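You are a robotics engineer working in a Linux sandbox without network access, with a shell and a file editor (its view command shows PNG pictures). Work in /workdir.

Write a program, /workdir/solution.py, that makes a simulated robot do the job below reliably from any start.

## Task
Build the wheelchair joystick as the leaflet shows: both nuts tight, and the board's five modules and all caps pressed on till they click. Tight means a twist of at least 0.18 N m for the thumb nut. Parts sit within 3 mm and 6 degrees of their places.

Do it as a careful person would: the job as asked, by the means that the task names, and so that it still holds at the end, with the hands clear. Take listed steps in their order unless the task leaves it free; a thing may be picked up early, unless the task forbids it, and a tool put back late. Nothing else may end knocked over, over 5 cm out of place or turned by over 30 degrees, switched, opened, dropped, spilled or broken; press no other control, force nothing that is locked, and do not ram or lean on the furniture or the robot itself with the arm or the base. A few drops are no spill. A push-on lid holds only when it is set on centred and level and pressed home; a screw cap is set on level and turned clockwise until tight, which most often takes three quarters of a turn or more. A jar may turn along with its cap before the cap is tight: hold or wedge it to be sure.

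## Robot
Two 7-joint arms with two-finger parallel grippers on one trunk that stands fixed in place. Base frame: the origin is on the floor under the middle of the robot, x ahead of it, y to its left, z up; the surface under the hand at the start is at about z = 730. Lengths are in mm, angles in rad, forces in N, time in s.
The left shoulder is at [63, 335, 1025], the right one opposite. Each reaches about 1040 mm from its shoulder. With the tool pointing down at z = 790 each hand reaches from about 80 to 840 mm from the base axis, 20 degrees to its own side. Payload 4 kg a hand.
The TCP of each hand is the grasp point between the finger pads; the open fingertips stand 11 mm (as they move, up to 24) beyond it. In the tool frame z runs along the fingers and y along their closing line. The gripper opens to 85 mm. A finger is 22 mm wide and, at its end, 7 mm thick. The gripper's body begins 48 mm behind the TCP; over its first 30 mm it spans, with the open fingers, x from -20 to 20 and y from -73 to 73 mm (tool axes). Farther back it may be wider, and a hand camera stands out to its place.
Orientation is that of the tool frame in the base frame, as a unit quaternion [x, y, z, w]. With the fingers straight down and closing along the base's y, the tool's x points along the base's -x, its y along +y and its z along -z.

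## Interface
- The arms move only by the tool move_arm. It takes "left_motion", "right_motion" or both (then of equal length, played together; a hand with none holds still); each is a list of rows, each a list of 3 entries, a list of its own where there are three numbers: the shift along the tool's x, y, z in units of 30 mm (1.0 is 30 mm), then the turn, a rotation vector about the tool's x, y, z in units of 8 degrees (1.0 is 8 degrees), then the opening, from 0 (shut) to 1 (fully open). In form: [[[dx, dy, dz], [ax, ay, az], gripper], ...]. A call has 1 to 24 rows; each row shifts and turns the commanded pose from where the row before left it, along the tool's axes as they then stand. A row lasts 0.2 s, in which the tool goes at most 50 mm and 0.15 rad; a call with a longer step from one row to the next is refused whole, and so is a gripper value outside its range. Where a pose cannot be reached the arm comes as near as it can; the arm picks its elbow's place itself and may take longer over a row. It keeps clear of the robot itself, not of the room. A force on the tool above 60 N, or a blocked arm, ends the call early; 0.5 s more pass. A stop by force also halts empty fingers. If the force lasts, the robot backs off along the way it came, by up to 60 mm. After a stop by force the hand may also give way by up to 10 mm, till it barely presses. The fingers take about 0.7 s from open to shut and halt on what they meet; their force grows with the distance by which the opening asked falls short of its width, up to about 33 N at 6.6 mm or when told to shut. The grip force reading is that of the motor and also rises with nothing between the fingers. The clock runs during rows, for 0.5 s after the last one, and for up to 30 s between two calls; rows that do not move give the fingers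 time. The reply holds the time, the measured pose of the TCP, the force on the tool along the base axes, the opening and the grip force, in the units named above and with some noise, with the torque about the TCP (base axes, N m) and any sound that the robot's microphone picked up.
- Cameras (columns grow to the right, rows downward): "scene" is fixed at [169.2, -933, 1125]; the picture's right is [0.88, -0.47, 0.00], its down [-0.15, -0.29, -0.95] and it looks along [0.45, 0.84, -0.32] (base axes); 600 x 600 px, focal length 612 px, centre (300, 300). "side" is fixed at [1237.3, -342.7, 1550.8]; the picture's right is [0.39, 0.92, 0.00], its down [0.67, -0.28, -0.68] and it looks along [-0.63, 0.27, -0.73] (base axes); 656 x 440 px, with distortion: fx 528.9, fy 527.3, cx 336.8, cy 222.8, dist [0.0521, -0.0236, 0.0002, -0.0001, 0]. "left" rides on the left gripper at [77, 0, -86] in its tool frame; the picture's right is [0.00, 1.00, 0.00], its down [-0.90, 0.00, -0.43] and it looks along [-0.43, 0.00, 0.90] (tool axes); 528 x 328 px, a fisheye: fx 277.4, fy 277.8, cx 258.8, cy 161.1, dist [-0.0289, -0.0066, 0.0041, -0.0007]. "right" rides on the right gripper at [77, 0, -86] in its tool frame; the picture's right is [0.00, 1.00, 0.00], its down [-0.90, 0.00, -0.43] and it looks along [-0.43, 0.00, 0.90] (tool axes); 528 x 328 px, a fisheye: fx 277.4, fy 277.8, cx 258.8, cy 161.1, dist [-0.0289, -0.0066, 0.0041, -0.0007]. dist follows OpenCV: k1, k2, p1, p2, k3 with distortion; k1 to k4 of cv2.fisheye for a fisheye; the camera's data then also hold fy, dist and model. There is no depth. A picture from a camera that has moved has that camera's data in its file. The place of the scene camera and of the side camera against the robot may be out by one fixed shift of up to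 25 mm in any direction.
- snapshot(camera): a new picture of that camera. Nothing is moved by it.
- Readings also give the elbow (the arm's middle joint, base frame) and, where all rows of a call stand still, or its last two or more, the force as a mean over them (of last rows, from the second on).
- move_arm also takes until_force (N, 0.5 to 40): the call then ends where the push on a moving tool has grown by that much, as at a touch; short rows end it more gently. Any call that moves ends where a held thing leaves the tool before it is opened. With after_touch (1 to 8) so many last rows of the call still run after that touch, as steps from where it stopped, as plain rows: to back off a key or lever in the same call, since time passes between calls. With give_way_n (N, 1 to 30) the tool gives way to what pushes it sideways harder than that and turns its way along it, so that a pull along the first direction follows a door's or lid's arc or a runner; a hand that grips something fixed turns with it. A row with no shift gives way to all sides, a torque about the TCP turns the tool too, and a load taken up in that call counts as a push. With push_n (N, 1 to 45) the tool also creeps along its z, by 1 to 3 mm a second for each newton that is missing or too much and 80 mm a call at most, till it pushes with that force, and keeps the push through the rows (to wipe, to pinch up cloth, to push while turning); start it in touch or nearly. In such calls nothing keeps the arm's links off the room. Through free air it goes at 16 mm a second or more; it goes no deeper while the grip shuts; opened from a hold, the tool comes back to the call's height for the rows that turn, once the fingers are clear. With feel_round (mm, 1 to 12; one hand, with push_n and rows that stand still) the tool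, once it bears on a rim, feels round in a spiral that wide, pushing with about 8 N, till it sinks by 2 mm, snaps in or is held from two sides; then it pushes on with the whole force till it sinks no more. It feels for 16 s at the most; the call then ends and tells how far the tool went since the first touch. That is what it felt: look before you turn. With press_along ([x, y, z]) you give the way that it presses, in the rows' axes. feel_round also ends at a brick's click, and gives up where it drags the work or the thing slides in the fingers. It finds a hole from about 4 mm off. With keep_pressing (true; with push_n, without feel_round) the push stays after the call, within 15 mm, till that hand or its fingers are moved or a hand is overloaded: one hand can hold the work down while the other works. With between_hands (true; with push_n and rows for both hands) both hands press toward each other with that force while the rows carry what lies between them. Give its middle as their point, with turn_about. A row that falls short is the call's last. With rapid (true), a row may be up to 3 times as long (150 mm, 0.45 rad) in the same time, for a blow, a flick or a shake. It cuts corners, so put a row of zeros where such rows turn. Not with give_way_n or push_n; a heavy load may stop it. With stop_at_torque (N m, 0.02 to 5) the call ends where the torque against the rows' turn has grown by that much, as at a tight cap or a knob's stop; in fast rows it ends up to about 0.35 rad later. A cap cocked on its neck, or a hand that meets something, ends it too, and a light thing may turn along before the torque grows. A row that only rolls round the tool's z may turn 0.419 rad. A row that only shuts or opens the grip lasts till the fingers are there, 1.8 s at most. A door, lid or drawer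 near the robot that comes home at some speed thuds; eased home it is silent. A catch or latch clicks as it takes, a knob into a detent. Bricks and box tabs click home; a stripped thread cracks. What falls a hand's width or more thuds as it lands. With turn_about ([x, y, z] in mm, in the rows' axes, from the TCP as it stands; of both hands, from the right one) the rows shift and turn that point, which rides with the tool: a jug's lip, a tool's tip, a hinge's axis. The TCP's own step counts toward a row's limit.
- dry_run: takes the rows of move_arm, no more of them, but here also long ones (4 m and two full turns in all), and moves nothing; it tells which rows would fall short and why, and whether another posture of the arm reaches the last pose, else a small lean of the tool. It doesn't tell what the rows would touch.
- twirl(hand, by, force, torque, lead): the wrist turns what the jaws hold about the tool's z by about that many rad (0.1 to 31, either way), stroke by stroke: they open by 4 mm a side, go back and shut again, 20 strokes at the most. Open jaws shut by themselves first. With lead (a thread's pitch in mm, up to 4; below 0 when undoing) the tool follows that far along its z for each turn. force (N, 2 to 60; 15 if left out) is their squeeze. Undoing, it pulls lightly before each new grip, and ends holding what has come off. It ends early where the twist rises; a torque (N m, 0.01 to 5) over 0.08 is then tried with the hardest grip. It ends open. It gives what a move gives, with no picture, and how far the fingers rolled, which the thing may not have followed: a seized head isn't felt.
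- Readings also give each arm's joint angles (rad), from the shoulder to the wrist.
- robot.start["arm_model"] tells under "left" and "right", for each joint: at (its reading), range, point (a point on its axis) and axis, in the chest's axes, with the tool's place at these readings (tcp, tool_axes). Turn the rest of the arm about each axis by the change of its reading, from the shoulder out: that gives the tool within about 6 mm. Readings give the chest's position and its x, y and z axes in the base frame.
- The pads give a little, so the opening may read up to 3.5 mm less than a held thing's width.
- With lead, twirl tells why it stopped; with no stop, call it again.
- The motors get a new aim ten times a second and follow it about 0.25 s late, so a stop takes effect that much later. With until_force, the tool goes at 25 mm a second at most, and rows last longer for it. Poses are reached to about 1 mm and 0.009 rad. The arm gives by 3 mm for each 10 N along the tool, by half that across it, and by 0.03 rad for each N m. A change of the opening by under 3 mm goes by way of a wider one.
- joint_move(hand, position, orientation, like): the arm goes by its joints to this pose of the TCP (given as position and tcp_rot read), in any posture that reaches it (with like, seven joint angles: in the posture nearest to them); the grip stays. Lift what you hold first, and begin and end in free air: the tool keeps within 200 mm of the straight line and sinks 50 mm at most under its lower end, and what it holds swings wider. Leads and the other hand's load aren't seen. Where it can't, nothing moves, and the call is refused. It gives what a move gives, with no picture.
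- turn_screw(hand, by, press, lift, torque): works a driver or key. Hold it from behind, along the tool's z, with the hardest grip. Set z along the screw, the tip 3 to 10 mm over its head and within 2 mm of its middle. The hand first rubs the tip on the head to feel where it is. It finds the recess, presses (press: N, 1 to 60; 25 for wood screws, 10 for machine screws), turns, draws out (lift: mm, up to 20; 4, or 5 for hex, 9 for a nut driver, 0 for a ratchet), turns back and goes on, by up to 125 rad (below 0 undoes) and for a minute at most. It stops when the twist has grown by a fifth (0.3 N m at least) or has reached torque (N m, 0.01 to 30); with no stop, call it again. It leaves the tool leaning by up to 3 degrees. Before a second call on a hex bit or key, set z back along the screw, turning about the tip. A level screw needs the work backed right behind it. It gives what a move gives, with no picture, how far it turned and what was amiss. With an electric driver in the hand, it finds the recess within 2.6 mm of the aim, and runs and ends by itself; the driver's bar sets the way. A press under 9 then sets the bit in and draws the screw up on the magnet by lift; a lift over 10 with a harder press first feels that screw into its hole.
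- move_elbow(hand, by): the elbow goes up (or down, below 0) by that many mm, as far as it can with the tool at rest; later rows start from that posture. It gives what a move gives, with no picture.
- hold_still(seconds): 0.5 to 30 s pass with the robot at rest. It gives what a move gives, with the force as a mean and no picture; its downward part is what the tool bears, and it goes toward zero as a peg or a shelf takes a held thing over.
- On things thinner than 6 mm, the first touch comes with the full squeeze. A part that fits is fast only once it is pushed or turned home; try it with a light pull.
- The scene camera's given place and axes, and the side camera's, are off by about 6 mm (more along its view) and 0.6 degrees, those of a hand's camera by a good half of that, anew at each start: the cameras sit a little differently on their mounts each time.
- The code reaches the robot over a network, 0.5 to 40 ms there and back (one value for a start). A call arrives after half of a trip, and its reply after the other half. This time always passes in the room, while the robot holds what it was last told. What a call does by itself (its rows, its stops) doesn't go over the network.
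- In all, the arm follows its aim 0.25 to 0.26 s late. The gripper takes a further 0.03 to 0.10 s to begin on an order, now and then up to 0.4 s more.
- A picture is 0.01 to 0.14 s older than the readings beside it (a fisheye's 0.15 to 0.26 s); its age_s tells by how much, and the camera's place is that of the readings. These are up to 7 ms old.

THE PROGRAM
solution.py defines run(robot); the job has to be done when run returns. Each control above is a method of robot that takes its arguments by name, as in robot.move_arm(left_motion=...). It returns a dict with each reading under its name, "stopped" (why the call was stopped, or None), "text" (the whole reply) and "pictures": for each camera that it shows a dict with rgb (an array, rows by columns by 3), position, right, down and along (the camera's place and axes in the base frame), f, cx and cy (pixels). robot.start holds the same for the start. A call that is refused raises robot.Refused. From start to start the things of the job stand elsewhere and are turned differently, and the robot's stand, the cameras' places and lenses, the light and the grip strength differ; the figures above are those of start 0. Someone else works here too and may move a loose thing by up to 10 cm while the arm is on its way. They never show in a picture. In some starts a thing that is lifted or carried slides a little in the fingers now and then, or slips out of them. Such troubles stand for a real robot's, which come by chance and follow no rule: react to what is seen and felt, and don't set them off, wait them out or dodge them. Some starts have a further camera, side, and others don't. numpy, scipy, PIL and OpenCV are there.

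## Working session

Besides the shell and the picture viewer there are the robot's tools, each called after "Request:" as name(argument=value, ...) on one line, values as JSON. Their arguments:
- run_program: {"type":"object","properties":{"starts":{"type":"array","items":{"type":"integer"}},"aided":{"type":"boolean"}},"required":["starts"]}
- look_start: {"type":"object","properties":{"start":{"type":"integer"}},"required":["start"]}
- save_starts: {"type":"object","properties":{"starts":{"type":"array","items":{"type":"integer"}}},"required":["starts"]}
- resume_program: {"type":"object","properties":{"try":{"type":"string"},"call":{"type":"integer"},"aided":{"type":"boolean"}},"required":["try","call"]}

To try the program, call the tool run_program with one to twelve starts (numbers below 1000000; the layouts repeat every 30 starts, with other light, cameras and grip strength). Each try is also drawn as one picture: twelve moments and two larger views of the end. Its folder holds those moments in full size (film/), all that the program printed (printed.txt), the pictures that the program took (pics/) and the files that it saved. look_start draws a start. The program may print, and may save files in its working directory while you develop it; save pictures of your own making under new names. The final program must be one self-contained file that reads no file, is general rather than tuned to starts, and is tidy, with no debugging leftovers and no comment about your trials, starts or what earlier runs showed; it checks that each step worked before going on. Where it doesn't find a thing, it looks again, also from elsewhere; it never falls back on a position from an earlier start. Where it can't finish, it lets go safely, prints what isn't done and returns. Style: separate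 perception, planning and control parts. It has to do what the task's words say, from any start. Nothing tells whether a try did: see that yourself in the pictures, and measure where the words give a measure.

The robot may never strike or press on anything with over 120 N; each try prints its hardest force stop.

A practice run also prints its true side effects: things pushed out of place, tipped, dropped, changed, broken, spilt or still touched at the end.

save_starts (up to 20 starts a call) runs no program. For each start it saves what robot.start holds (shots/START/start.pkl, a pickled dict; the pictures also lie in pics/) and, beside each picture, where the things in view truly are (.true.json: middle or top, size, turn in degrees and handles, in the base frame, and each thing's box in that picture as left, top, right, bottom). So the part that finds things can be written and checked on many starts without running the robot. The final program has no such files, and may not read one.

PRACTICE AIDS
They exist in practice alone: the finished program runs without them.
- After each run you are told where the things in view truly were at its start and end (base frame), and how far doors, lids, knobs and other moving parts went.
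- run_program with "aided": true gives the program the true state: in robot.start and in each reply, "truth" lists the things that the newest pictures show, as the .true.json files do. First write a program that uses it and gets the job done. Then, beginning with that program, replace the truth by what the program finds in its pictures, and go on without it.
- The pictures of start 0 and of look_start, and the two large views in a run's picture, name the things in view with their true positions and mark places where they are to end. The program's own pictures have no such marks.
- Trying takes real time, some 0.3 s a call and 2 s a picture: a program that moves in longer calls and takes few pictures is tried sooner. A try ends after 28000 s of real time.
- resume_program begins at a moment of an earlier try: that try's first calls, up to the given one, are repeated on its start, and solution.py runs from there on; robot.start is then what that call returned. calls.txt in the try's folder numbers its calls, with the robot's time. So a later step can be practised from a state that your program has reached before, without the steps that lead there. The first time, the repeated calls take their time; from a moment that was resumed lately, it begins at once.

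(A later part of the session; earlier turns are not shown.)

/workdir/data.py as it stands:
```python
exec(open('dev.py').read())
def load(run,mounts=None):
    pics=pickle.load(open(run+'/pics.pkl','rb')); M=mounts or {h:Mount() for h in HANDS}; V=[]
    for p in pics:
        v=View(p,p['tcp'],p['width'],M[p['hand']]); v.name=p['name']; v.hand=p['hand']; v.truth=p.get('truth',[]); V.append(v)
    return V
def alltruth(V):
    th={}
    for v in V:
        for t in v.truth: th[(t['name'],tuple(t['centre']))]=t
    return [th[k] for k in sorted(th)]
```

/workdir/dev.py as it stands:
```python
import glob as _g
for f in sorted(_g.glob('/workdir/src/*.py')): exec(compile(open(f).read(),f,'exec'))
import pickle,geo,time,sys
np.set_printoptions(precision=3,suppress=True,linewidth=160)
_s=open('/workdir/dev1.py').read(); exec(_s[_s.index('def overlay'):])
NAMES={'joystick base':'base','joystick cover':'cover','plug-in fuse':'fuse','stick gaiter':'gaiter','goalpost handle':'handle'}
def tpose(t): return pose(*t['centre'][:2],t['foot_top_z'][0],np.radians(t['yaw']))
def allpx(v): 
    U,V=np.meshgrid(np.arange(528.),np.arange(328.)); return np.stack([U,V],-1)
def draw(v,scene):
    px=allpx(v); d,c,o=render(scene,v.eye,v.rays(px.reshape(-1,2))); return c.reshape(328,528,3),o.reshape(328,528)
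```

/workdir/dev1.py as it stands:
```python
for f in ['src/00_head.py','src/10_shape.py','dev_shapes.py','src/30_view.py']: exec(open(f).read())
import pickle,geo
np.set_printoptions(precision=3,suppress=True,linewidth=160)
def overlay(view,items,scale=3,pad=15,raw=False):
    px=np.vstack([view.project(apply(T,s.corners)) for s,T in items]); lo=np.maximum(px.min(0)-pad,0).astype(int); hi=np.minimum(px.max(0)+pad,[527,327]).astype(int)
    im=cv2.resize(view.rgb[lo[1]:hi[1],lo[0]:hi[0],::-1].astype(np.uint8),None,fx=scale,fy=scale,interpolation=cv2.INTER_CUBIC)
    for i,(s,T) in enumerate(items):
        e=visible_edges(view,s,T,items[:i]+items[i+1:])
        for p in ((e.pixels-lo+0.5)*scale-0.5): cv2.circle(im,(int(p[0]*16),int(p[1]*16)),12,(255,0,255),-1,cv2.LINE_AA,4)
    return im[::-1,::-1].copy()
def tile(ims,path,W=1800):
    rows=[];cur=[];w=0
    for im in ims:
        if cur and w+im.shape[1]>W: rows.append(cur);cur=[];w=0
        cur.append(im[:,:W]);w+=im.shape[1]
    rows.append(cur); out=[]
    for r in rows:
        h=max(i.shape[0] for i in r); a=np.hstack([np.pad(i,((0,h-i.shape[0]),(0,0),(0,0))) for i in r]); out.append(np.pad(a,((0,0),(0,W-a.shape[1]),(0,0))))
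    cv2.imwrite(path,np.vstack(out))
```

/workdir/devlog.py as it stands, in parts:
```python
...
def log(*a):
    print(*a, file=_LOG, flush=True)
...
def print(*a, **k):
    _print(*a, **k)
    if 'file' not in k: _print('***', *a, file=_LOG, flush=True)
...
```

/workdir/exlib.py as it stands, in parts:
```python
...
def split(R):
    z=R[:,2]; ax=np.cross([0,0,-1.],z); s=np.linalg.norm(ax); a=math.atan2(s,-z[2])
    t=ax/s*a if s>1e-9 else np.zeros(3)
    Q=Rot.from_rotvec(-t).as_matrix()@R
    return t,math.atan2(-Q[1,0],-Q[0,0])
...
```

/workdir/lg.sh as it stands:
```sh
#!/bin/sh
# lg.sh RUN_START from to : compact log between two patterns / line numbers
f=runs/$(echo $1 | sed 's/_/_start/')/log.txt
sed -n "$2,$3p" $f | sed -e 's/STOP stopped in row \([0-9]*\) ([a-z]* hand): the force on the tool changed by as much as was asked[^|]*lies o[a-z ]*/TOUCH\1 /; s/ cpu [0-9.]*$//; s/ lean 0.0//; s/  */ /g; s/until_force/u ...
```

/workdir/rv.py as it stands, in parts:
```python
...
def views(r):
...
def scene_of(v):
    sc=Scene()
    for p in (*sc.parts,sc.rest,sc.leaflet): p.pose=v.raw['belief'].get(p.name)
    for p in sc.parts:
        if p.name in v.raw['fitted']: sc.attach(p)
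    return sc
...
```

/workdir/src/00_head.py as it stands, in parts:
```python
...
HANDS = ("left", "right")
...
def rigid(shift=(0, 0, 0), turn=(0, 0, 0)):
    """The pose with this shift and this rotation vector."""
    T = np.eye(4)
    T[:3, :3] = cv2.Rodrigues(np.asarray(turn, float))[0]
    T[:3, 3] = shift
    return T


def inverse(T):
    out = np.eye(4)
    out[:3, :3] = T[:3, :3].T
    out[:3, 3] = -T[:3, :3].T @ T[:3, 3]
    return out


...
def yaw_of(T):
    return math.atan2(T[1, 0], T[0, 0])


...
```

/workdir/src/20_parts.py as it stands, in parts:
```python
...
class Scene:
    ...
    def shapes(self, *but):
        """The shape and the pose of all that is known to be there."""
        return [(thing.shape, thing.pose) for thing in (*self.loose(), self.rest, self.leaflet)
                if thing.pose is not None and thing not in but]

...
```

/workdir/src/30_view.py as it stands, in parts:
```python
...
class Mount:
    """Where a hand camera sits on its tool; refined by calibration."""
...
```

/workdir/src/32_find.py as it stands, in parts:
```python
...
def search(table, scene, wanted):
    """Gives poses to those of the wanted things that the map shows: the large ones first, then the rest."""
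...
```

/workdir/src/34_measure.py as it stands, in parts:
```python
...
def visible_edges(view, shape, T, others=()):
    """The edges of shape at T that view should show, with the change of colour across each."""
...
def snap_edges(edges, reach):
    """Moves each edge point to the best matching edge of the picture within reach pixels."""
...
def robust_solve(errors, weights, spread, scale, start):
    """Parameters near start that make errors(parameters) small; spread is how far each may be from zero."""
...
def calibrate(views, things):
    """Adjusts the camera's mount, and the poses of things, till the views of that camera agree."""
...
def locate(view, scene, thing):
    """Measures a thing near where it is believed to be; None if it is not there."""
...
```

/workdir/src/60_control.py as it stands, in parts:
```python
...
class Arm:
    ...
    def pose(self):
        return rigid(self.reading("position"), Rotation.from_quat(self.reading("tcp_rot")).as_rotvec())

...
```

```bash
cd /workdir && ./lg.sh 015_10 '/Fitted centring/' '$' 170 | head -50
```

```text
*** Fitted centring cone
 > plan_transfer cover left cost 0.6 open 74.0 
#65 t150 l _build.pick.travel.move r1 p[588.0 4.5 845.8] e[0.0 0.0 -0.1] y1.65 w38.5 F[0.1 -0.1 -0.0] Tz0.01 
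#66 t155 l _build.pick.travel.move r24 p[736.9 349.3 827.3] e[-0.5 0.2 1.4] y-1.64 w74.3 F[-0.2 0.0 -0.4] Tz0.00 
#67 t156 l _build.pick.travel.move r2 p[736.8 349.3 827.4] e[-0.6 0.2 1.5] y-1.64 w74.3 F[-0.3 -0.1 -0.1] Tz-0.01 
#68 t156 PIC 20 left _build.pick.look
 > locate cover [715.2 385.0 730.0] yaw -93.9 moved [-22.5 30.9] TRUE joystick cover [716 407] z730 yaw -94 tilt 0
 > review []
 > plan_transfer cover left cost 0.2 open 74.0 
#69 t158 l _build.pick.travel.move r6 p[715.5 380.5 787.6] e[0.6 0.5 0.7] y-1.64 w74.3 F[0.3 -0.1 -0.3] Tz-0.02 
#70 t159 l _build.pick.advance r4 uf=4 p[714.4 379.9 768.8] e[-0.5 -0.1 -0.1] y-1.64 w74.3 F[-0.1 0.6 -0.2] Tz-0.01 
#71 t161 l _build.pick.move r4 p[715.4 380.1 765.4] e[0.5 0.1 -0.5] y-1.63 w74.3 F[0.1 0.2 -0.2] Tz0.01 
#72 t161 PIC 21 left _build.pick.look
 > still_there cover True score 0.95 off [0.4 9.2]
#73 t162 l _build.pick.set_opening r2 p[715.3 380.1 765.4] e[0.4 0.1 -0.5] y-1.63 w59.8 F[-0.1 -0.1 0.1] Tz0.03 
#74 t163 l _build.pick.move r2 p[715.1 379.8 788.3] e[-0.2 -0.3 0.9] y-1.63 w59.8 F[0.3 -0.2 -1.6] Tz-0.01 
#75 t169 l _build.aim.travel.move r24 p[511.0 74.2 886.4] y1.79 w59.8 F[-0.3 1.1 -0.8] Tz0.00 
#76 t171 l _build.aim.travel.move r8 p[501.7 58.6 869.9] e[-1.7 -0.3 -2.6] y1.66 w59.8 F[-0.1 0.3 -0.6] Tz-0.02 
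#77 t171 PIC 22 left _build.aim.look
 > locate base [583.2 60.5 730.0] yaw 96.0 moved [-0.1 -0.6] TRUE joystick base [583 61] z730 yaw 95 tilt 0
 > measure_seat cover off [0.00 0.00 0.00] [583.2 60.5 740.4] yaw 96.0
#78 t175 l _build.travel.move r11 p[583.4 65.8 877.6] e[0.7 0.5 -0.2] y1.67 w59.8 F[0.0 0.0 -1.5] Tz0.02 
#79 t176 l _build.settle.move r3 p[582.2 65.4 877.9] e[-0.5 0.1 0.1] y1.67 w59.8 F[-0.2 0.1 -1.1] Tz0.00 
#80 t177 l _build.settle.move r3 p[582.3 65.5 877.5] e[-0.4 0.2 -0.3] y1.68 w59.8 F[0.2 0.5 -1.3] Tz-0.01 
#81 t182 l _build.lower.advance r24 uf=2.5 p[583.0 65.4 835.6] y1.68 w59.8 F[0.3 0.4 -0.2] Tz0.00 TOUCH20 's line, as far along as t 
#82 t184 l _build.lower.push.advance r24 uf=5 p[582.7 64.5 829.0] y1.68 w59.8 F[0.4 0.5 -1.8] Tz0.03 TOUCH10 's line, as far along as t 
#83 t188 l _build.lower.feel_in r2 push_n=8 feel_round=5 p[584.9 65.7 816.3] y1.66 w59.8 F[-0.5 0.1 3.7] Tz-0.01 STOP stopped in row 2 (left hand): it sank and bears agai
#84 t189 l _build.withdraw.move r6 p[582.8 69.2 872.9] e[-1.3 -1.2 0.4] y1.66 w59.8 F[-0.0 0.1 -0.8] Tz-0.01 
#85 t192 l _build.aim.travel.move r11 p[504.3 57.0 871.0] e[1.0 -0.0 -1.5] y1.67 w59.8 F[-0.3 0.2 -0.8] Tz-0.04 
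#86 t192 PIC 23 left _build.aim.look
 > locate base None moved 
#87 t196 l aim.seek.travel.move r15 p[584.9 61.7 931.8] e[1.7 1.2 1.8] y2.10 w59.8 F[-0.2 0.1 -0.3] Tz0.00 
#88 t196 PIC 24 left _build.aim.seek.look
 > search 
 base None 
#89 t208 l aim.seek.travel.move r24 p[581.6 60.1 930.1] e[-1.6 -0.4 0.1] y-1.57 w59.8 F[0.1 -0.2 -1.1] Tz0.00 
#90 t208 PIC 25 left _build.aim.seek.look
 > search 
 base None 
*** Setback: the base is not where it was.
#91 t216 l _build.recover.withdraw.move r4 p[582.1 59.8 944.8] e[0.5 -0.3 -0.3] y-1.57 w59.8 F[-0.1 -0.2 -1.0] Tz0.01 
#92 t219 l _build.recover.set_down.travel.move r10 p[594.4 58.9 786.7] e[4.4 3.8 9.3] y-1.57 w59.8 F[-0.0 5.7 15.8] Tz0.08 
#93 t220 l _build.recover.set_down.advance r12 uf=3 p[594.3 58.9 786.9] y-1.57 w59.8 F[-1.4 0.9 1.6] Tz-0.04 TOUCH2 's line, as far along as th 
*** Setback: the cover did not meet the table.
#94 t221 l _build.recover.withdraw.move r4 p[594.2 58.7 801.1] e[0.2 -0.3 -0.8] y-1.57 w59.8 F[-0.1 0.1 -0.9] Tz0.03 
#95 t223 l _build.recover.set_down.travel.move r5 p[594.0 58.8 786.2] e[4.0 3.7 8.8] y-1.57 w59.8 F[-1.5 5.9 10.6] Tz0.07 
#96 t224 l _build.recover.set_down.advance r12 uf=3 p[593.7 58.8 786.8] y-1.57 w59.8 F[-0.7 2.3 1.4] Tz-0.09 TOUCH3 's line, as far along as th 
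*** Setback: the cover did not meet the table.
#97 t225 l _build.recover.withdraw.move r4 p[592.7 58.1 802.4] e[-1.0 -0.7 0.6] y-1.56 w59.8 F[-0.5 2.6 -0.5] Tz0.00 
#98 t227 l _build.recover.set_down.travel.move r5 p[593.0 58.4 785.4] e[3.0 3.3 8.0] y-1.56 w59.8 F[-0.6 8.8 11.4] Tz0.07 
```

```bash
cd /workdir && ./lg.sh 015_7 '/plan_transfer stick/' '/Fitted stick/' 150 | sed 's/_build.//' | head -34; echo; ./lg.sh 015_7 '/measure_seat cover/' '/Fitted cover/' 165 | grep -v "travel\|pick\|review\|PIC" | sed 's/_build.//; s/.s line.*//' | head -36
```

```text
 > plan_transfer stick unit right cost 0.0 open 24.0 
#27 t95 l pick.use.park.travel.move r20 p[398.7 517.4 981.1] e[-1.3 -2.6 1.1] y2.20 w85.5 F[-0.3 0.3 0.4] Tz0.02 
#28 t96 r pick.travel.move r1 p[398.8 -520.0 979.9] e[0.0 0.0 0.1] y-2.21 w85.0 F[-0.1 -0.1 -0.1] Tz-0.04 
#29 t100 r pick.travel.move r18 p[503.0 21.7 865.2] e[-4.6 3.5 0.5] y3.13 w24.0 F[0.1 -0.3 -0.4] Tz0.00 
#30 t100 PIC 12 right pick.look
 > locate stick unit [507.8 17.8 730.0] yaw -1.0 moved [0.2 -0.4] TRUE stick unit [508 18] z730 yaw -1 tilt 0
 > review []
 > plan_transfer stick unit right cost 0.0 open 24.0 
#31 t104 r pick.travel.move r16 p[511.3 15.1 830.8] e[3.5 -2.7 1.1] y-1.59 w24.0 F[0.1 0.1 -0.0] Tz0.01 
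#32 t107 r pick.advance r9 uf=4 p[505.7 17.0 787.0] e[-2.1 -0.8 -0.7] y-1.59 w24.0 F[0.3 0.0 -1.1] Tz-0.03 
#33 t108 r pick.move r4 p[507.6 18.7 785.2] e[-0.2 0.9 0.5] y-1.60 w24.0 F[-0.1 0.3 0.3] Tz-0.01 
#34 t108 PIC 13 right pick.look
 > still_there stick unit True score 0.84 off [0.0 0.1]
#35 t110 r pick.set_opening r2 p[507.6 18.7 785.3] e[-0.2 0.9 0.6] y-1.60 w9.7 F[-0.1 -0.1 0.3] Tz0.03 
#36 t111 r pick.move r2 p[506.8 18.5 806.6] e[-0.8 -0.2 -0.7] y-1.60 w9.7 F[0.7 0.4 -0.1] Tz0.02 
#37 t114 r aim.travel.move r11 p[619.8 -83.2 827.1] e[4.9 0.9 0.9] y-1.37 w9.7 F[-0.1 0.2 -0.6] Tz0.04 
#38 t114 PIC 14 right aim.look
 > locate base [619.3 -102.4 730.0] yaw -78.2 moved [0.6 0.5] TRUE joystick base [619 -103] z730 yaw -79 tilt 0
 > measure_seat stick unit off [0.00 0.00 0.00] [608.0 -48.5 740.2] yaw -78.2
#39 t116 r travel.move r6 p[607.2 -48.5 824.3] e[-0.6 -1.2 12.4] y-1.36 w9.7 F[-1.4 -4.0 16.7] Tz-0.09 
#40 t117 r settle.move r3 p[608.7 -52.4 814.8] e[0.9 -5.1 2.9] y-1.37 w9.7 F[-2.7 -9.6 22.2] Tz-0.09 
#41 t118 r settle.move r3 p[608.9 -49.8 814.5] e[1.1 -2.5 2.6] y-1.37 w9.7 F[-4.2 -15.0 25.9] Tz-0.05 
*** Setback: the right arm fell short.
#42 t120 r recover.withdraw.move r4 p[606.8 -42.6 816.3] y-1.36 w9.7 F[0.6 -2.4 4.6] Tz-0.04 
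#43 t123 r recover.set_down.travel.move r7 p[528.9 -52.7 807.2] e[-0.8 6.1 10.0] y-1.35 w9.7 F[-6.0 -0.1 23.2] Tz-0.02 
#44 t124 r recover.set_down.advance r13 uf=3 p[528.1 -53.6 805.6] y-1.35 w9.7 F[-1.0 -0.5 -1.4] Tz0.01 TOUCH3 's line, as far along as t 
*** Setback: the stick unit did not meet the table.
#45 t125 r recover.withdraw.move r4 p[527.7 -53.6 821.8] e[-0.5 0.1 1.2] y-1.36 w9.7 F[0.1 0.0 -0.3] Tz-0.01 
#46 t127 r recover.set_down.travel.move r5 p[531.2 -57.3 805.7] e[1.5 1.5 8.5] y-1.36 w9.7 F[-3.8 -0.4 12.8] Tz-0.04 
#47 t128 r recover.set_down.advance r12 uf=3 p[531.4 -58.3 806.0] y-1.36 w9.7 F[-0.3 0.7 1.7] Tz0.03 TOUCH2 's line, as far along as t 
*** Setback: the stick unit did not meet the table.
#48 t129 r recover.withdraw.move r4 p[529.9 -60.4 821.3] e[-1.4 -2.2 0.3] y-1.36 w9.7 F[-0.0 -0.1 -0.4] Tz0.04 
#49 t130 r recover.set_down.travel.move r5 p[531.6 -57.3 804.6] e[1.9 1.5 7.4] y-1.36 w9.7 F[-3.3 0.1 13.7] Tz0.00 
#50 t131 r recover.set_down.advance r12 uf=3 p[531.7 -57.3 805.0] y-1.36 w9.7 F[-1.1 -0.4 2.1] Tz0.02 TOUCH2 's line, as far along as t 

 > measure_seat cover off [0.00 0.00 0.00] [602.7 -105.7 740.4] yaw -71.2
#137 t300 r settle.move r3 p[604.5 -111.4 878.9] e[0.0 -0.4 0.3] y-1.24 w59.8 F[0.1 -0.5 -1.0] Tz0.00 
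#138 t305 r lower.advance r24 uf=2.5 p[603.0 -111.4 819.4] y-1.24 w59.8 F[0.3 0.1 -1.1] Tz-0.02 
#139 t308 r lower.advance r16 uf=2.5 p[604.0 -112.3 797.7] y-1.24 w59.8 F[0.0 -0.1 -0.8] Tz0.03 TOUCH10 
#140 t309 r lower.push.advance r23 uf=5 p[604.1 -112.1 796.5] y-1.24 w59.8 F[-0.3 -0.3 0.0] Tz0.04 TOUCH5 
#141 t312 r lower.feel_in r2 push_n=8 feel_round=5 p[604.3 -111.4 782.1] e[0.3 0.9 11.5] y-1.23 w59.8 F[-0.8 -0.1 3.1] Tz0.05 STOP stopped in row 2 (right han
#142 t315 r withdraw.move r8 p[606.2 -112.6 876.2] e[1.1 1.0 -0.7] y-1.23 w59.8 F[-0.1 -0.0 -0.9] Tz0.03 
 > locate base [603.0 -105.5 730.0] yaw -71.2 moved [0.3 0.3] TRUE joystick base [603 -105] z730 yaw -70 tilt 0
 > measure_seat cover off [0.00 0.00 0.00] [603.0 -105.5 740.4] yaw -71.2
#146 t322 r settle.move r3 p[605.2 -111.4 879.5] e[0.4 -0.7 0.9] y-1.24 w59.8 F[0.0 0.3 -1.2] Tz-0.02 
#147 t324 r settle.move r3 p[604.8 -110.6 877.5] e[0.0 0.1 -1.1] y-1.24 w59.8 F[-0.3 0.2 -1.2] Tz-0.01 
#148 t329 r lower.advance r24 uf=2.5 p[604.2 -110.0 817.3] y-1.24 w59.8 F[-0.4 -0.6 -0.9] Tz0.00 
#149 t331 r lower.advance r15 uf=2.5 p[606.1 -109.2 801.8] y-1.24 w59.8 F[-0.1 0.2 -1.6] Tz0.04 TOUCH8 
#150 t333 r lower.push.advance r24 uf=5 p[605.6 -109.3 797.7] y-1.24 w59.8 F[0.2 1.6 0.0] Tz-0.08 TOUCH8 
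#151 t336 r lower.feel_in r2 push_n=8 feel_round=5 p[606.5 -110.0 790.6] y-1.24 w59.8 F[-1.0 -1.0 4.3] Tz-0.01 STOP stopped in row 2 (right hand): it sank and
#152 t338 r withdraw.move r8 p[608.5 -113.1 874.4] e[1.2 -0.4 -2.0] y-1.24 w59.8 F[0.1 0.1 -0.5] Tz0.01 
*** Setback: the cover did not go onto its seat.
#153 t339 r recover.withdraw.move r4 p[609.1 -113.2 890.3] e[0.5 0.4 0.9] y-1.24 w59.8 F[-0.5 -0.1 -0.9] Tz0.00 
#155 t347 r recover.set_down.advance r8 uf=3 p[510.6 -125.0 776.3] y-1.24 w59.8 F[-0.5 -0.1 -0.9] Tz-0.01 TOUCH3 
#156 t349 r recover.set_down.let_go.set_opening r2 p[510.7 -124.9 776.4] y-1.24 w74.5 F[0.1 0.0 -0.0] Tz0.02 
#157 t350 r recover.set_down.withdraw.move r6 p[510.2 -127.2 836.0] e[-0.5 -2.6 -0.4] y-1.24 w74.5 F[-0.4 -0.1 0.5] Tz0.03 
 > plan_transfer cover right cost 0.0 open 74.0 
 > locate cover [509.2 -120.2 730.0] yaw -71.2 moved [0.4 -0.3] TRUE joystick cover [509 -120] z730 yaw -71 tilt 0
 > plan_transfer cover right cost 0.0 open 74.0 
 > still_there cover True score 0.96 off [0.1 -0.2]
 > locate base [603.2 -105.4 730.0] yaw -71.3 moved [0.2 0.1] TRUE joystick base [603 -105] z730 yaw -70 tilt 0
 > measure_seat cover off [0.00 0.00 0.00] [603.2 -105.4 740.4] yaw -71.3
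#170 t368 r settle.move r3 p[605.3 -110.2 877.4] e[0.5 -0.1 -0.7] y-1.24 w60.2 F[-0.1 0.0 -1.4] Tz0.02 
#171 t369 r settle.move r3 p[605.0 -109.6 877.9] e[0.2 0.5 -0.2] y-1.25 w60.2 F[-0.1 -0.3 -1.1] Tz-0.04 
#172 t374 r lower.advance r24 uf=2.5 p[606.1 -109.1 820.7] y-1.24 w60.2 F[0.1 -0.2 -0.7] Tz0.03 
#173 t378 r lower.advance r16 uf=2.5 p[605.3 -109.2 792.0] e[0.5 0.9 11.9] y-1.24 w60.2 F[-0.1 0.0 0.9] Tz0.02 TOUCH14 
#174 t379 r lower.push.advance r19 uf=5 p[605.8 -109.0 791.2] y-1.24 w60.2 F[0.2 -0.5 -0.8] Tz-0.02 TOUCH5 
#175 t383 r lower.feel_in r2 push_n=8 feel_round=5 p[606.1 -109.0 784.7] e[0.8 0.2 14.6] y-1.26 w60.2 F[-0.2 -1.8 5.1] Tz0.04 STOP stopped in row 2 (right han
#176 t385 r withdraw.move r8 p[608.9 -114.8 876.0] e[0.7 -0.2 -0.9] y-1.26 w60.2 F[0.0 -0.3 -0.8] Tz-0.03 
 > locate base [602.9 -105.3 730.0] yaw -71.4 moved [-0.3 0.1] TRUE joystick base [603 -105] z730 yaw -70 tilt 0
 > measure_seat cover off [0.00 0.00 0.00] [602.9 -105.3 740.4] yaw -71.4
```

```bash
cd /workdir && export OMP_NUM_THREADS=1; python3 rv.py 015_7:13,14,15,16 015_8:14 013_3:85; ./lg.sh 015_7 '/^#50 /' '/Fitted stick/' 150 | sed 's/_build.//' | grep -v "pick\|review" | head -20
```

```text
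#50 t131 r recover.set_down.advance r12 uf=3 p[531.7 -57.3 805.0] y-1.36 w9.7 F[-1.1 -0.4 2.1] Tz0.02 TOUCH2 's line, as far along as t 
*** Setback: the stick unit did not meet the table.
#51 t133 r recover.withdraw.move r4 p[530.4 -57.5 818.5] e[-1.3 -0.3 -1.5] y-1.36 w9.7 F[-0.2 -0.3 -0.2] Tz-0.01 
#52 t134 r recover.set_down.travel.move r5 p[528.9 -56.8 796.8] e[-0.8 2.0 -0.4] y-1.36 w9.7 F[0.1 0.1 -1.1] Tz0.02 
#53 t135 r recover.set_down.advance r8 uf=3 p[529.8 -57.8 795.8] y-1.36 w9.7 F[-0.9 0.1 -0.2] Tz0.01 TOUCH3 's line, as far along as t 
#54 t137 r recover.set_down.let_go.set_opening r2 p[529.8 -57.8 795.8] y-1.36 w23.7 F[0.1 -0.1 -0.1] Tz-0.03 
#55 t138 r recover.set_down.withdraw.move r6 p[529.4 -58.3 858.2] e[-0.4 -0.3 2.4] y-1.36 w23.7 F[-0.3 0.1 0.5] Tz0.01 
 > plan_transfer stick unit right cost 0.0 open 24.0 
 > locate stick unit [530.3 -59.8 730.0] yaw -64.2 moved [0.3 -0.9] TRUE stick unit [530 -60] z730 yaw 35 tilt 0
 > plan_transfer stick unit right cost 0.0 open 24.0 
 > still_there stick unit True score 0.82 off [0.5 0.2]
#65 t152 r aim.travel.move r9 p[612.7 -83.5 826.4] e[-2.7 0.1 -0.1] y-1.37 w9.7 F[-0.1 0.1 -0.5] Tz0.01 
#66 t152 PIC 17 right aim.look
 > locate base None moved 
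#67 t155 r aim.seek.travel.move r9 p[621.8 -101.4 929.9] e[2.5 1.0 -0.1] y-1.57 w9.7 F[0.0 -0.0 -0.4] Tz0.01 
#68 t155 PIC 18 right aim.seek.look
 > search 
 base [602.2 -105.1 730.0] yaw -70.7 TRUE joystick base [602 -106] z730 yaw -70 tilt 0
#69 t163 r aim.travel.move r9 p[596.4 -87.3 828.4] e[0.6 -0.3 1.9] y-1.23 w9.7 F[0.4 0.2 -1.0] Tz0.01 
#70 t163 PIC 19 right aim.look
```

View /workdir/tmp/a.png

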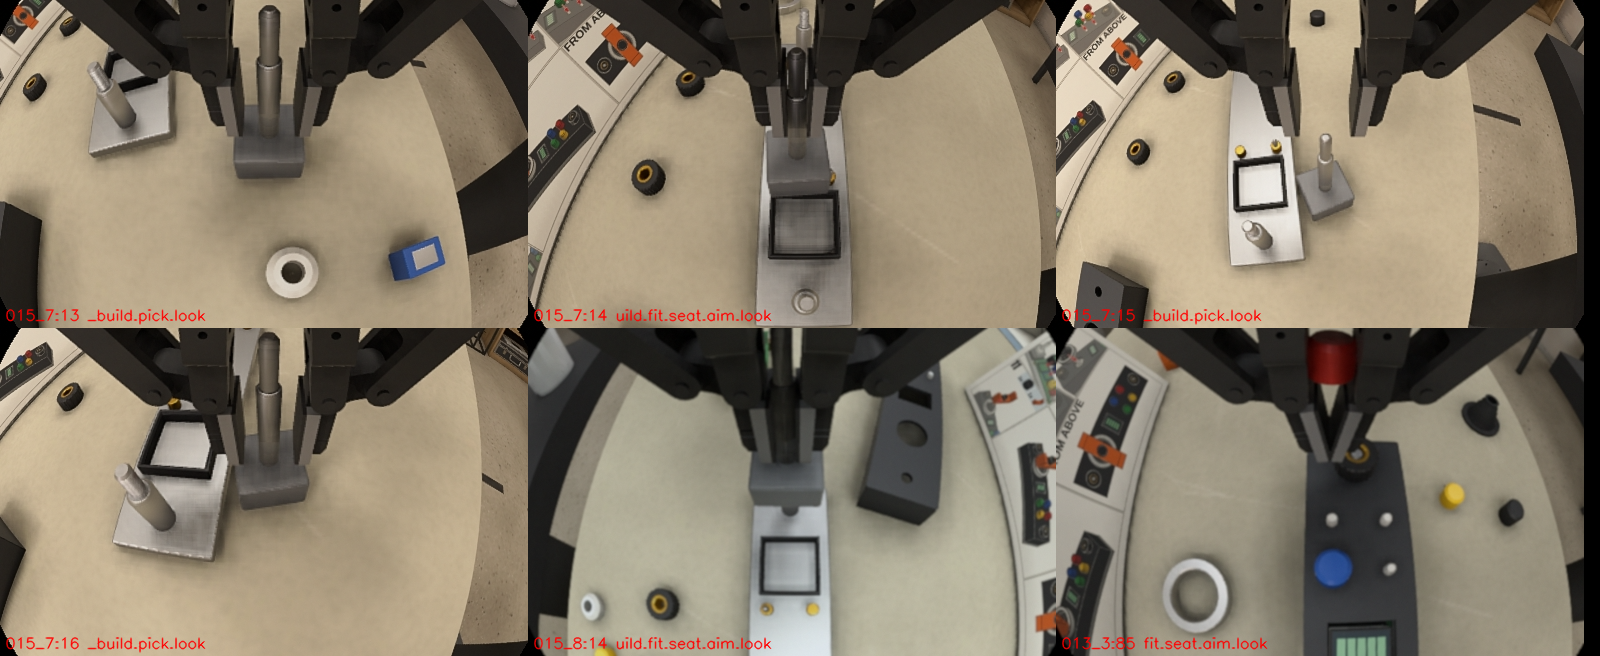

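```bash
cd /workdir && cat > t19.py <<'P'
import re,sys,glob,numpy as np
for d in sys.argv[1:]:
    f='runs/%s/log.txt'%d.replace('_','_start'); E={}; hand=None
    for l in open(f):
        m=re.search(r'PIC (\d+) (\w+) (\S+)',l)
        if m: hand=m[2][0]; kind=m[3].split('.')[-2]
        if 'calibrate' in l: print(d,l.strip()[:90])
        m=re.search(r'locate (base|cover|circuit board) \[(\S+) (\S+) \S+\] yaw (\S+).*TRUE (joystick base|joystick cover|circuit board) \[(\S+) (\S+)\] z\S+ yaw (\S+)',l)
        if m: E.setdefault((hand,m[1][:5],kind),[]).append(round((float(m[4])-float(m[8])+90)%180-90,1))
    for k,v in sorted(E.items()): print('   ',*k,v)
P
python3 t19.py 015_7 015_8 015_4 013_3; python3 - <<'P'
import pickle
f=open('/workdir/runs/015_start7/views.pkl','rb'); p=pickle.load(f); print(p['right'],p['down'],p['along'],p['position'],p['tcp'],p['f'],p['age_s']); print(p['truth'][0])
P
```

```text
015_7 > calibrate residual 0.35 mount [0.8 0.3 -1.0] [-0.07 -0.22 0.01] cpu 2.2
015_7 > calibrate residual 0.40 mount [1.5 1.8 3.4] [-0.05 0.31 -0.08] cpu 3.4
    l cover pick [0.1]
    r base aim [0.8, -0.6, -0.5, -0.3, -1.2, -1.2, -1.3, -1.4, 0.2, -0.2, -0.2, -0.1, -0.1, -0.1, -0.4, -0.2]
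    r base fit [-0.3, -0.3, 0.2, -0.2, -0.2, -0.5, -0.4, -0.4, -0.4]
    r cover pick [0.0, -0.2]
015_8 > calibrate residual 0.43 mount [0.8 -0.4 -6.2] [0.42 0.17 -0.18] cpu 3.2
015_8 > calibrate residual 0.47 mount [-4.4 0.5 6.0] [0.19 -0.14 -0.06] cpu 3.1
    l base aim [0.4, 0.4, 1.2, 1.2, 0.1, 3.3, -0.1]
    l base fit [0.2, 0.6, 0.1]
    l cover pick [0.0, 0.5, 0.2]
    r base aim [-0.1, -0.3, -0.5, -0.6, -0.5, -0.5]
    r base fit [-0.1, -0.5, -0.6, -0.4, -0.6, -0.5]
015_4 > calibrate residual 0.37 mount [0.7 -3.7 2.2] [0.07 -0.18 0.12] cpu 3.2
015_4 > calibrate residual 0.34 mount [4.7 -0.5 4.0] [0.14 -0.11 -0.28] cpu 3.2
    l base aim [0.1, 1.0]
    l base fit [0.1, -0.9]
    l cover pick [0.2, -0.3]
    r base aim [0.1, -0.9, -0.8, -1.0, -0.6, -0.8, -0.7]
    r base fit [0.2, -0.9, -0.7, -0.8, -0.6, -0.8, -0.9]
013_3 > calibrate residual 0.40 mount [3.6 -0.7 -3.8] [-0.23 -0.26 0.25] cpu 3.6
013_3 > calibrate residual 0.33 mount [5.0 -2.4 -2.6] [0.05 0.09 0.15] cpu 3.7
    l base aim [-0.4, -0.3, -0.5, 0.4]
    l circu pick [0.0]
    l cover pick [-0.2]
    r base aim [0.2, -0.5, -0.5, -0.3, -0.8, -0.2, 0.0, -0.5, 0.0, 0.0, 0.9, 0.1]
    r circu pick [-0.1]
    r cover pick [-0.6]
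[ 1.     -0.0037  0.0051] [-0.0055 -0.9031  0.4292] [ 0.0031 -0.4292 -0.9031] [ 541.7 -343.4 1146.3] [ 541.4 -420.  1060.1] 277.4 0.232
{'name': 'joystick base', 'centre': [618.0, -103.0, 760.0], 'size': [240.0, 60.0, 61.0], 'yaw': -79.0, 'tilt': 0, 'foot_top_z': [730.0, 791.0]}
```

```bash
cd /workdir && export OMP_NUM_THREADS=1; cat t15.py | head -30; grep -A1 "PIC.*aim.look" runs/015_start8/log.txt | grep -v "^--" | paste - - | sed 's/  */ /g; s/_build.fit.seat.//' | cut -c1-150 | head -8;  grep -A1 "PIC.*aim.look" runs/015_start7/log.txt | grep -v "^--" | paste - - | sed 's/  */ /g; s/_build.fit.seat.//' | cut -c1-150 | sed -n 4,10p
```

```text
exec(open('rv.py').read())
ims=[]
for a in sys.argv[1:]:
    r,idx=a.split(':'); V=views(r)
    for i in idx.split(','):
        v=V[int(i)]; sc=scene_of(v); p=min((p for p in sc.loose() if p.pose is not None),key=lambda p:math.dist(p.pose[:2,3],v.tool[:2,3]))
        T,share=fit(v,p.shape,p.pose,sc.shapes(p)); print(a,i,v.raw.get('age_s'),share)
        ims+=[overlay(v,[(p.shape,T)],5 if p.shape.radius<30 else 2,12)]
tile(ims,'tmp/a.png',1600)
#38 t108 PIC 14 left aim.look	 > locate base [506.5 -24.0 730.0] yaw -89.6 lean 0.0 moved [-0.0 -0.9] TRUE joystick base [506 -24] z730 yaw -90 tilt 0
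#55 t136 PIC 18 left aim.look	 > locate base [506.6 -23.6 730.0] yaw -89.6 lean 0.0 moved [0.5 0.1] TRUE joystick base [506 -24] z730 yaw -90 tilt 0 c
#76 t172 PIC 22 left aim.look	 > locate base [506.4 -23.9 730.0] yaw -88.8 lean 0.0 moved [-0.3 0.1] TRUE joystick base [506 -24] z730 yaw -90 tilt 0 
#86 t196 PIC 23 left aim.look	 > locate base [506.3 -23.8 730.0] yaw -88.8 lean 0.0 moved [-0.1 0.1] TRUE joystick base [506 -24] z730 yaw -90 tilt 0 
#110 t251 PIC 26 left aim.look	 > locate base [505.7 -23.3 730.0] yaw -89.9 lean 0.0 moved [-0.5 0.5] TRUE joystick base [506 -24] z730 yaw -90 tilt 0
#120 t289 PIC 27 left aim.look	 > locate base [505.2 -20.8 730.0] yaw -85.7 lean 0.0 moved [-0.5 2.5] TRUE joystick base [501 -21] z730 yaw -89 tilt 0
#143 t337 PIC 30 left aim.look	 > locate base [500.6 -20.3 730.0] yaw -89.1 lean 0.0 moved [-4.6 0.5] TRUE joystick base [501 -21] z730 yaw -89 tilt 0
#165 t382 PIC 34 right aim.look	 > locate base [500.7 -20.5 730.0] yaw -89.1 lean 0.0 moved [-0.3 0.3] TRUE joystick base [501 -21] z730 yaw -89 tilt 
#79 t191 PIC 20 right aim.look	 > locate base [602.5 -105.4 730.0] yaw -70.5 lean 0.0 moved [0.4 0.2] TRUE joystick base [603 -105] z730 yaw -70 tilt 
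#99 t226 PIC 24 right aim.look	 > locate base [603.0 -105.5 730.0] yaw -70.3 lean 0.0 moved [0.2 0.0] TRUE joystick base [603 -105] z730 yaw -70 tilt 
#135 t295 PIC 30 right aim.look	 > locate base [602.7 -105.7 730.0] yaw -71.2 lean 0.0 moved [-0.3 -0.0] TRUE joystick base [603 -105] z730 yaw -70 ti
#144 t318 PIC 31 right aim.look	 > locate base [603.0 -105.5 730.0] yaw -71.2 lean 0.0 moved [0.3 0.3] TRUE joystick base [603 -105] z730 yaw -70 tilt
#168 t363 PIC 34 right aim.look	 > locate base [603.2 -105.4 730.0] yaw -71.3 lean 0.0 moved [0.2 0.1] TRUE joystick base [603 -105] z730 yaw -70 tilt
#178 t388 PIC 35 right aim.look	 > locate base [602.9 -105.3 730.0] yaw -71.4 lean 0.0 moved [-0.3 0.1] TRUE joystick base [603 -105] z730 yaw -70 til
#200 t445 PIC 39 right aim.look	 > locate base [597.6 -113.8 730.0] yaw -71.8 lean 0.0 moved [0.6 -0.2] TRUE joystick base [598 -112] z730 yaw -72 til
```

```bash
cd /workdir && export OMP_NUM_THREADS=1; grep -n "def overlay" -A14 data.py dev.py | cut -d- -f3- | head -20; cat > t20.py <<'P'
exec(open('rv.py').read())
ims=[]
for a in sys.argv[1:]:
    r,idx=a.split(':'); V=views(r)
    for i in idx.split(','):
        v=V[int(i)]; sc=scene_of(v); T=locate(v,sc,sc.base); e=visible_edges(v,sc.base.shape,T,sc.shapes(sc.base)+v.carried)
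        im=cv2.resize(v.rgb[...,::-1].astype(np.uint8),None,fx=1.5,fy=1.5,interpolation=cv2.INTER_CUBIC)
        for p in e.pixels: cv2.circle(im,tuple(np.round((p+0.5)*1.5-0.5).astype(int)),0,(0,0,255),-1)
        ims.append(im[::-1,::-1].copy())
tile(ims,'tmp/a.png',1600)
P
python3 t20.py 015_8:22,27 015_7:30 015_4:22
```

```text
dev.py:5:_s=open('/workdir/dev1.py').read(); exec(_s[_s.index('def overlay'):])
NAMES={'joystick base':'base','joystick cover':'cover','plug-in fuse':'fuse','stick gaiter':'gaiter','goalpost handle':'handle'}
def tpose(t): return pose(*t['centre'][:2],t['foot_top_z'][0],np.radians(t['yaw']))
def allpx(v): 
    U,V=np.meshgrid(np.arange(528.),np.arange(328.)); return np.stack([U,V],-1)
def draw(v,scene):
    px=allpx(v); d,c,o=render(scene,v.eye,v.rays(px.reshape(-1,2))); return c.reshape(328,528,3),o.reshape(328,528)Traceback (most recent call last):
  File "/workdir/t20.py", line 6, in <module>
    v=V[int(i)]; sc=scene_of(v); T=locate(v,sc,sc.base); e=visible_edges(v,sc.base.shape,T,sc.shapes(sc.base)+v.carried)
                                                           ~~~~~~~~~~~~~^^^^^^^^^^^^^^^^^^^^^^^^^^^^^^^^^^^^^^^^^^^^^^^^
  File "/workdir/src/34_measure.py", line 22, in visible_edges
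    points, tangents = shape.edges(apply(inverse(T), eye))
                                         ~~~~~~~^^^
  File "/workdir/src/00_head.py", line 46, in inverse
    out[:3, :3] = T[:3, :3].T
                  ~^^^^^^^^
TypeError: 'NoneType' object is not subscriptable
```

View /workdir/tmp/a.png

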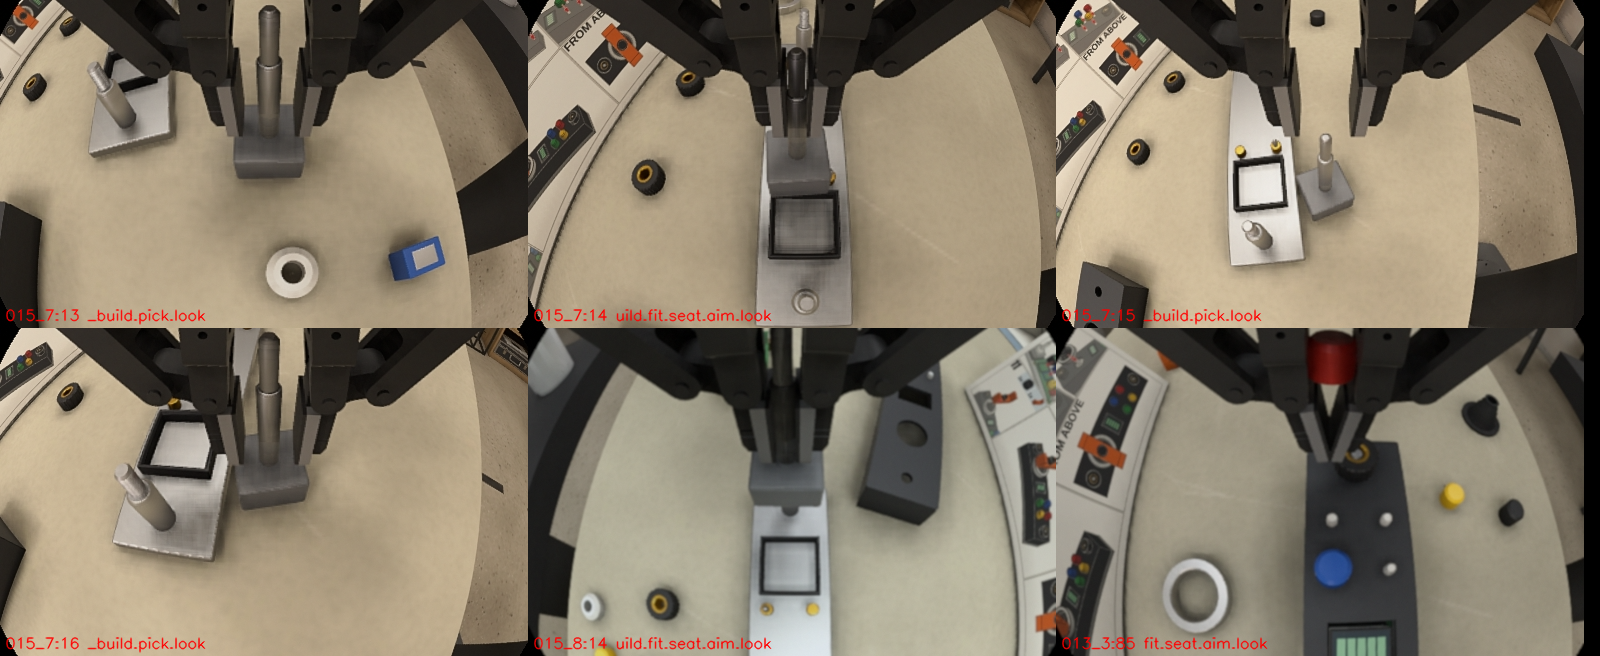

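```bash
cd /workdir && export OMP_NUM_THREADS=1; sed -i 's/T=locate(v,sc,sc.base); /T=locate(v,sc,sc.base); print(a,i,v.name,T is None); T=sc.base.pose if T is None else T; /' t20.py; python3 t20.py 015_8:22,27 015_7:30 015_10:22
```

```text
015_8:22,27 22 _build.fit.seat.aim.look False
015_8:22,27 27 _build.fit.seat.aim.look False
015_7:30 30 _build.fit.seat.aim.look False
015_10:22 22 _build.fit.seat.aim.look False
```

View /workdir/tmp/a.png

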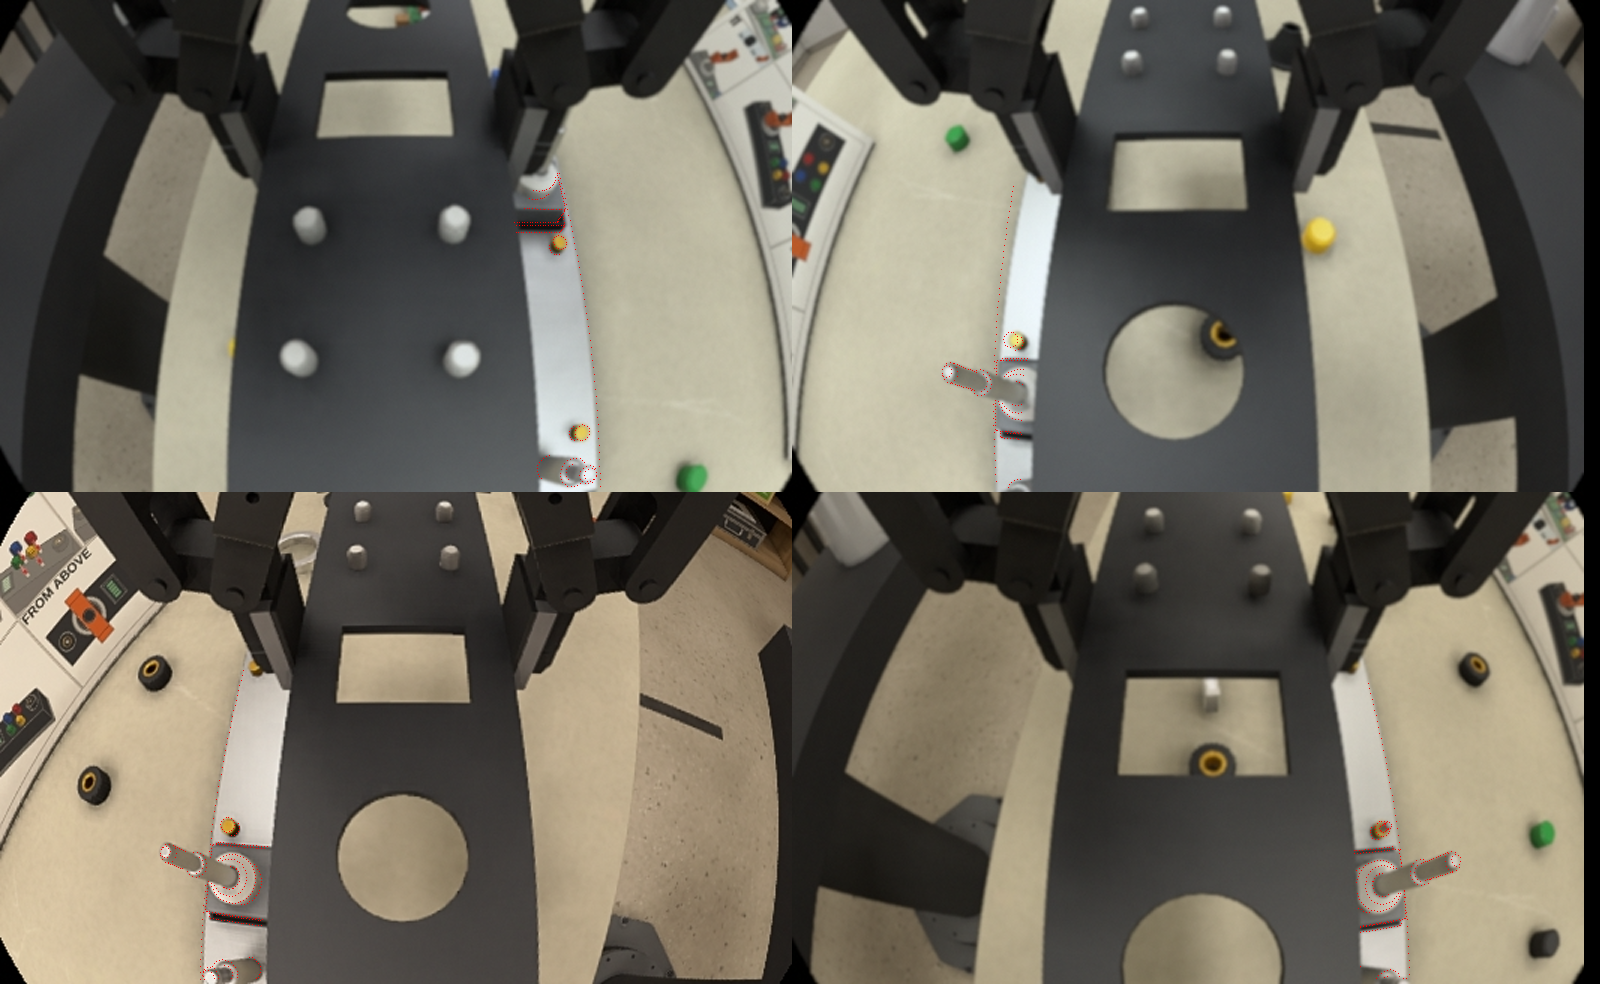

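```bash
cd /workdir && export OMP_NUM_THREADS=1; cat > t21.py <<'P'
exec(open('rv.py').read())
r=sys.argv[1]; V=views(r)
for hand in HANDS:
    vs=[v for v in V[:12] if v.hand==hand]; sc=scene_of(V[12]); things=[p for p in sc.parts if p.pose is not None]
    mount=Mount(); mount.pose=next(v for v in V[12:] if v.hand==hand).mount.pose.copy() if any(v.hand==hand for v in V[12:]) else None
    if mount.pose is None: continue
    for v in vs: v.mount=mount
    calibrate(vs,things); nominal=mount.pose.copy()
    S=[(v,t) for v in vs for t in things if np.linalg.norm(v.eye-t.pose[:3,3])<420]
    first={t:t.pose.copy() for t in things}; f0,c0,d0=vs[0].focal.copy(),vs[0].centre.copy(),vs[0].distortion.copy()
    for lens in ([1e-6]*5,[0.02,0.01,1e-6,1e-6,1e-6],[0.02,0.01,3,3,0.02]):
        spread=np.array([6,6,6,.02,.02,.02]+lens+[10,10,.2]*len(things)); x=np.zeros(len(spread))
        def put(x):
            mount.pose=nominal@rigid(x[:3],x[3:6])
            for v in vs: v.focal=f0*(1+x[6])*[1,1+x[7]]; v.centre=c0+x[8:10]; v.distortion=d0+[x[10],0,0,0]
            for t,(a,b,c) in zip(things,x[11:].reshape(-1,3)): t.pose=first[t]@pose(a,b,0,c)
        def errors(x):
            put(x); return np.concatenate([e.errors(inverse(e.view.pose)@t.pose) for t,e in found])
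        for reach,scale in ((2,.8),(1.5,.6),(1.5,.6)):
            put(x); found=[(t,visible_edges(v,t.shape,t.pose,[(o.shape,o.pose) for o in things if o is not t])) for v,t in S]
            found=[(t,snap_edges(e,reach)) for t,e in found if len(e.points)>12]; w=np.concatenate([e.weights for _,e in found])
            x,res=robust_solve(errors,w,spread,scale,x)
        put(x); out=''
        for i in map(int,sys.argv[2:]):
            v=V[i]
            if v.hand==hand:
                v.mount=mount; v.focal,v.centre,v.distortion=vs[0].focal,vs[0].centre,vs[0].distortion; s=scene_of(v); T=locate(v,s,s.base); out+=' %d:%.2f'%(i,np.degrees(yaw_of(T)))
        print(hand,'res %.3f'%np.median(abs(res[w>0.3])),x[:3].round(1),np.degrees(x[3:6]).round(2),'lens',x[6:11].round(3),out)
P
python3 t21.py 015_7 20 24 25 30 31; python3 t21.py 015_8 14 18 19 22 23
```

```text
left res 0.398 [-0.  -0.1  0.3] [-0.01  0.01 -0.02] lens [ 0.  0. -0. -0. -0.] 
left res 0.399 [-0.  -0.4 -1.6] [-0.09  0.01 -0.03] lens [ 0.004  0.002 -0.    -0.    -0.   ] 
left res 0.389 [ 0.  -0.6 -1.9] [-0.04 -0.09 -0.09] lens [ 0.006  0.001 -0.499 -0.529 -0.002] 
right res 0.328 [-0.9 -0.1  0.1] [-0.03  0.21 -0.13] lens [-0. -0.  0.  0.  0.]  20:-70.27 24:-70.20 25:-70.17 30:-71.07 31:-71.05
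right res 0.327 [-0.4 -0.2  2.3] [-0.04  0.06  0.12] lens [-0.007 -0.001  0.    -0.     0.   ]  20:-70.64 24:-70.44 25:-70.44 30:-71.20 31:-71.19
right res 0.320 [-0.4 -0.1  2.3] [-0.05  0.12  0.15] lens [-0.008 -0.001  0.276  0.21   0.003]  20:-70.64 24:-70.50 25:-70.49 30:-71.22 31:-71.21
left res 0.429 [ 0.1 -0.1  0.1] [-0.02 -0.04  0.06] lens [-0.  0. -0. -0. -0.]  14:-90.05 18:-90.09 19:-89.94 22:-89.31 23:-89.33
left res 0.433 [ 0.1 -0.3  0.4] [-0.05 -0.04  0.08] lens [-0.001  0.001 -0.    -0.    -0.   ]  14:-90.07 18:-90.10 19:-89.94 22:-89.36 23:-89.36
left res 0.420 [-0.  -0.5 -0.3] [ 0.09 -0.05  0.04] lens [ 0.004 -0.    -0.22  -1.006 -0.005]  14:-90.01 18:-90.09 19:-89.92 22:-89.24 23:-89.27
right res 0.446 [ 0.1 -0.  -0. ] [-0.   -0.03  0.02] lens [-0. -0.  0. -0. -0.] 
right res 0.441 [-0.1  0.5  3.4] [0.11 0.01 0.04] lens [-0.011 -0.002  0.    -0.    -0.   ] 
right res 0.429 [-0.1 -0.1  3.6] [0.21 0.14 0.04] lens [-0.01  -0.002  0.57  -1.076 -0.005] 
```

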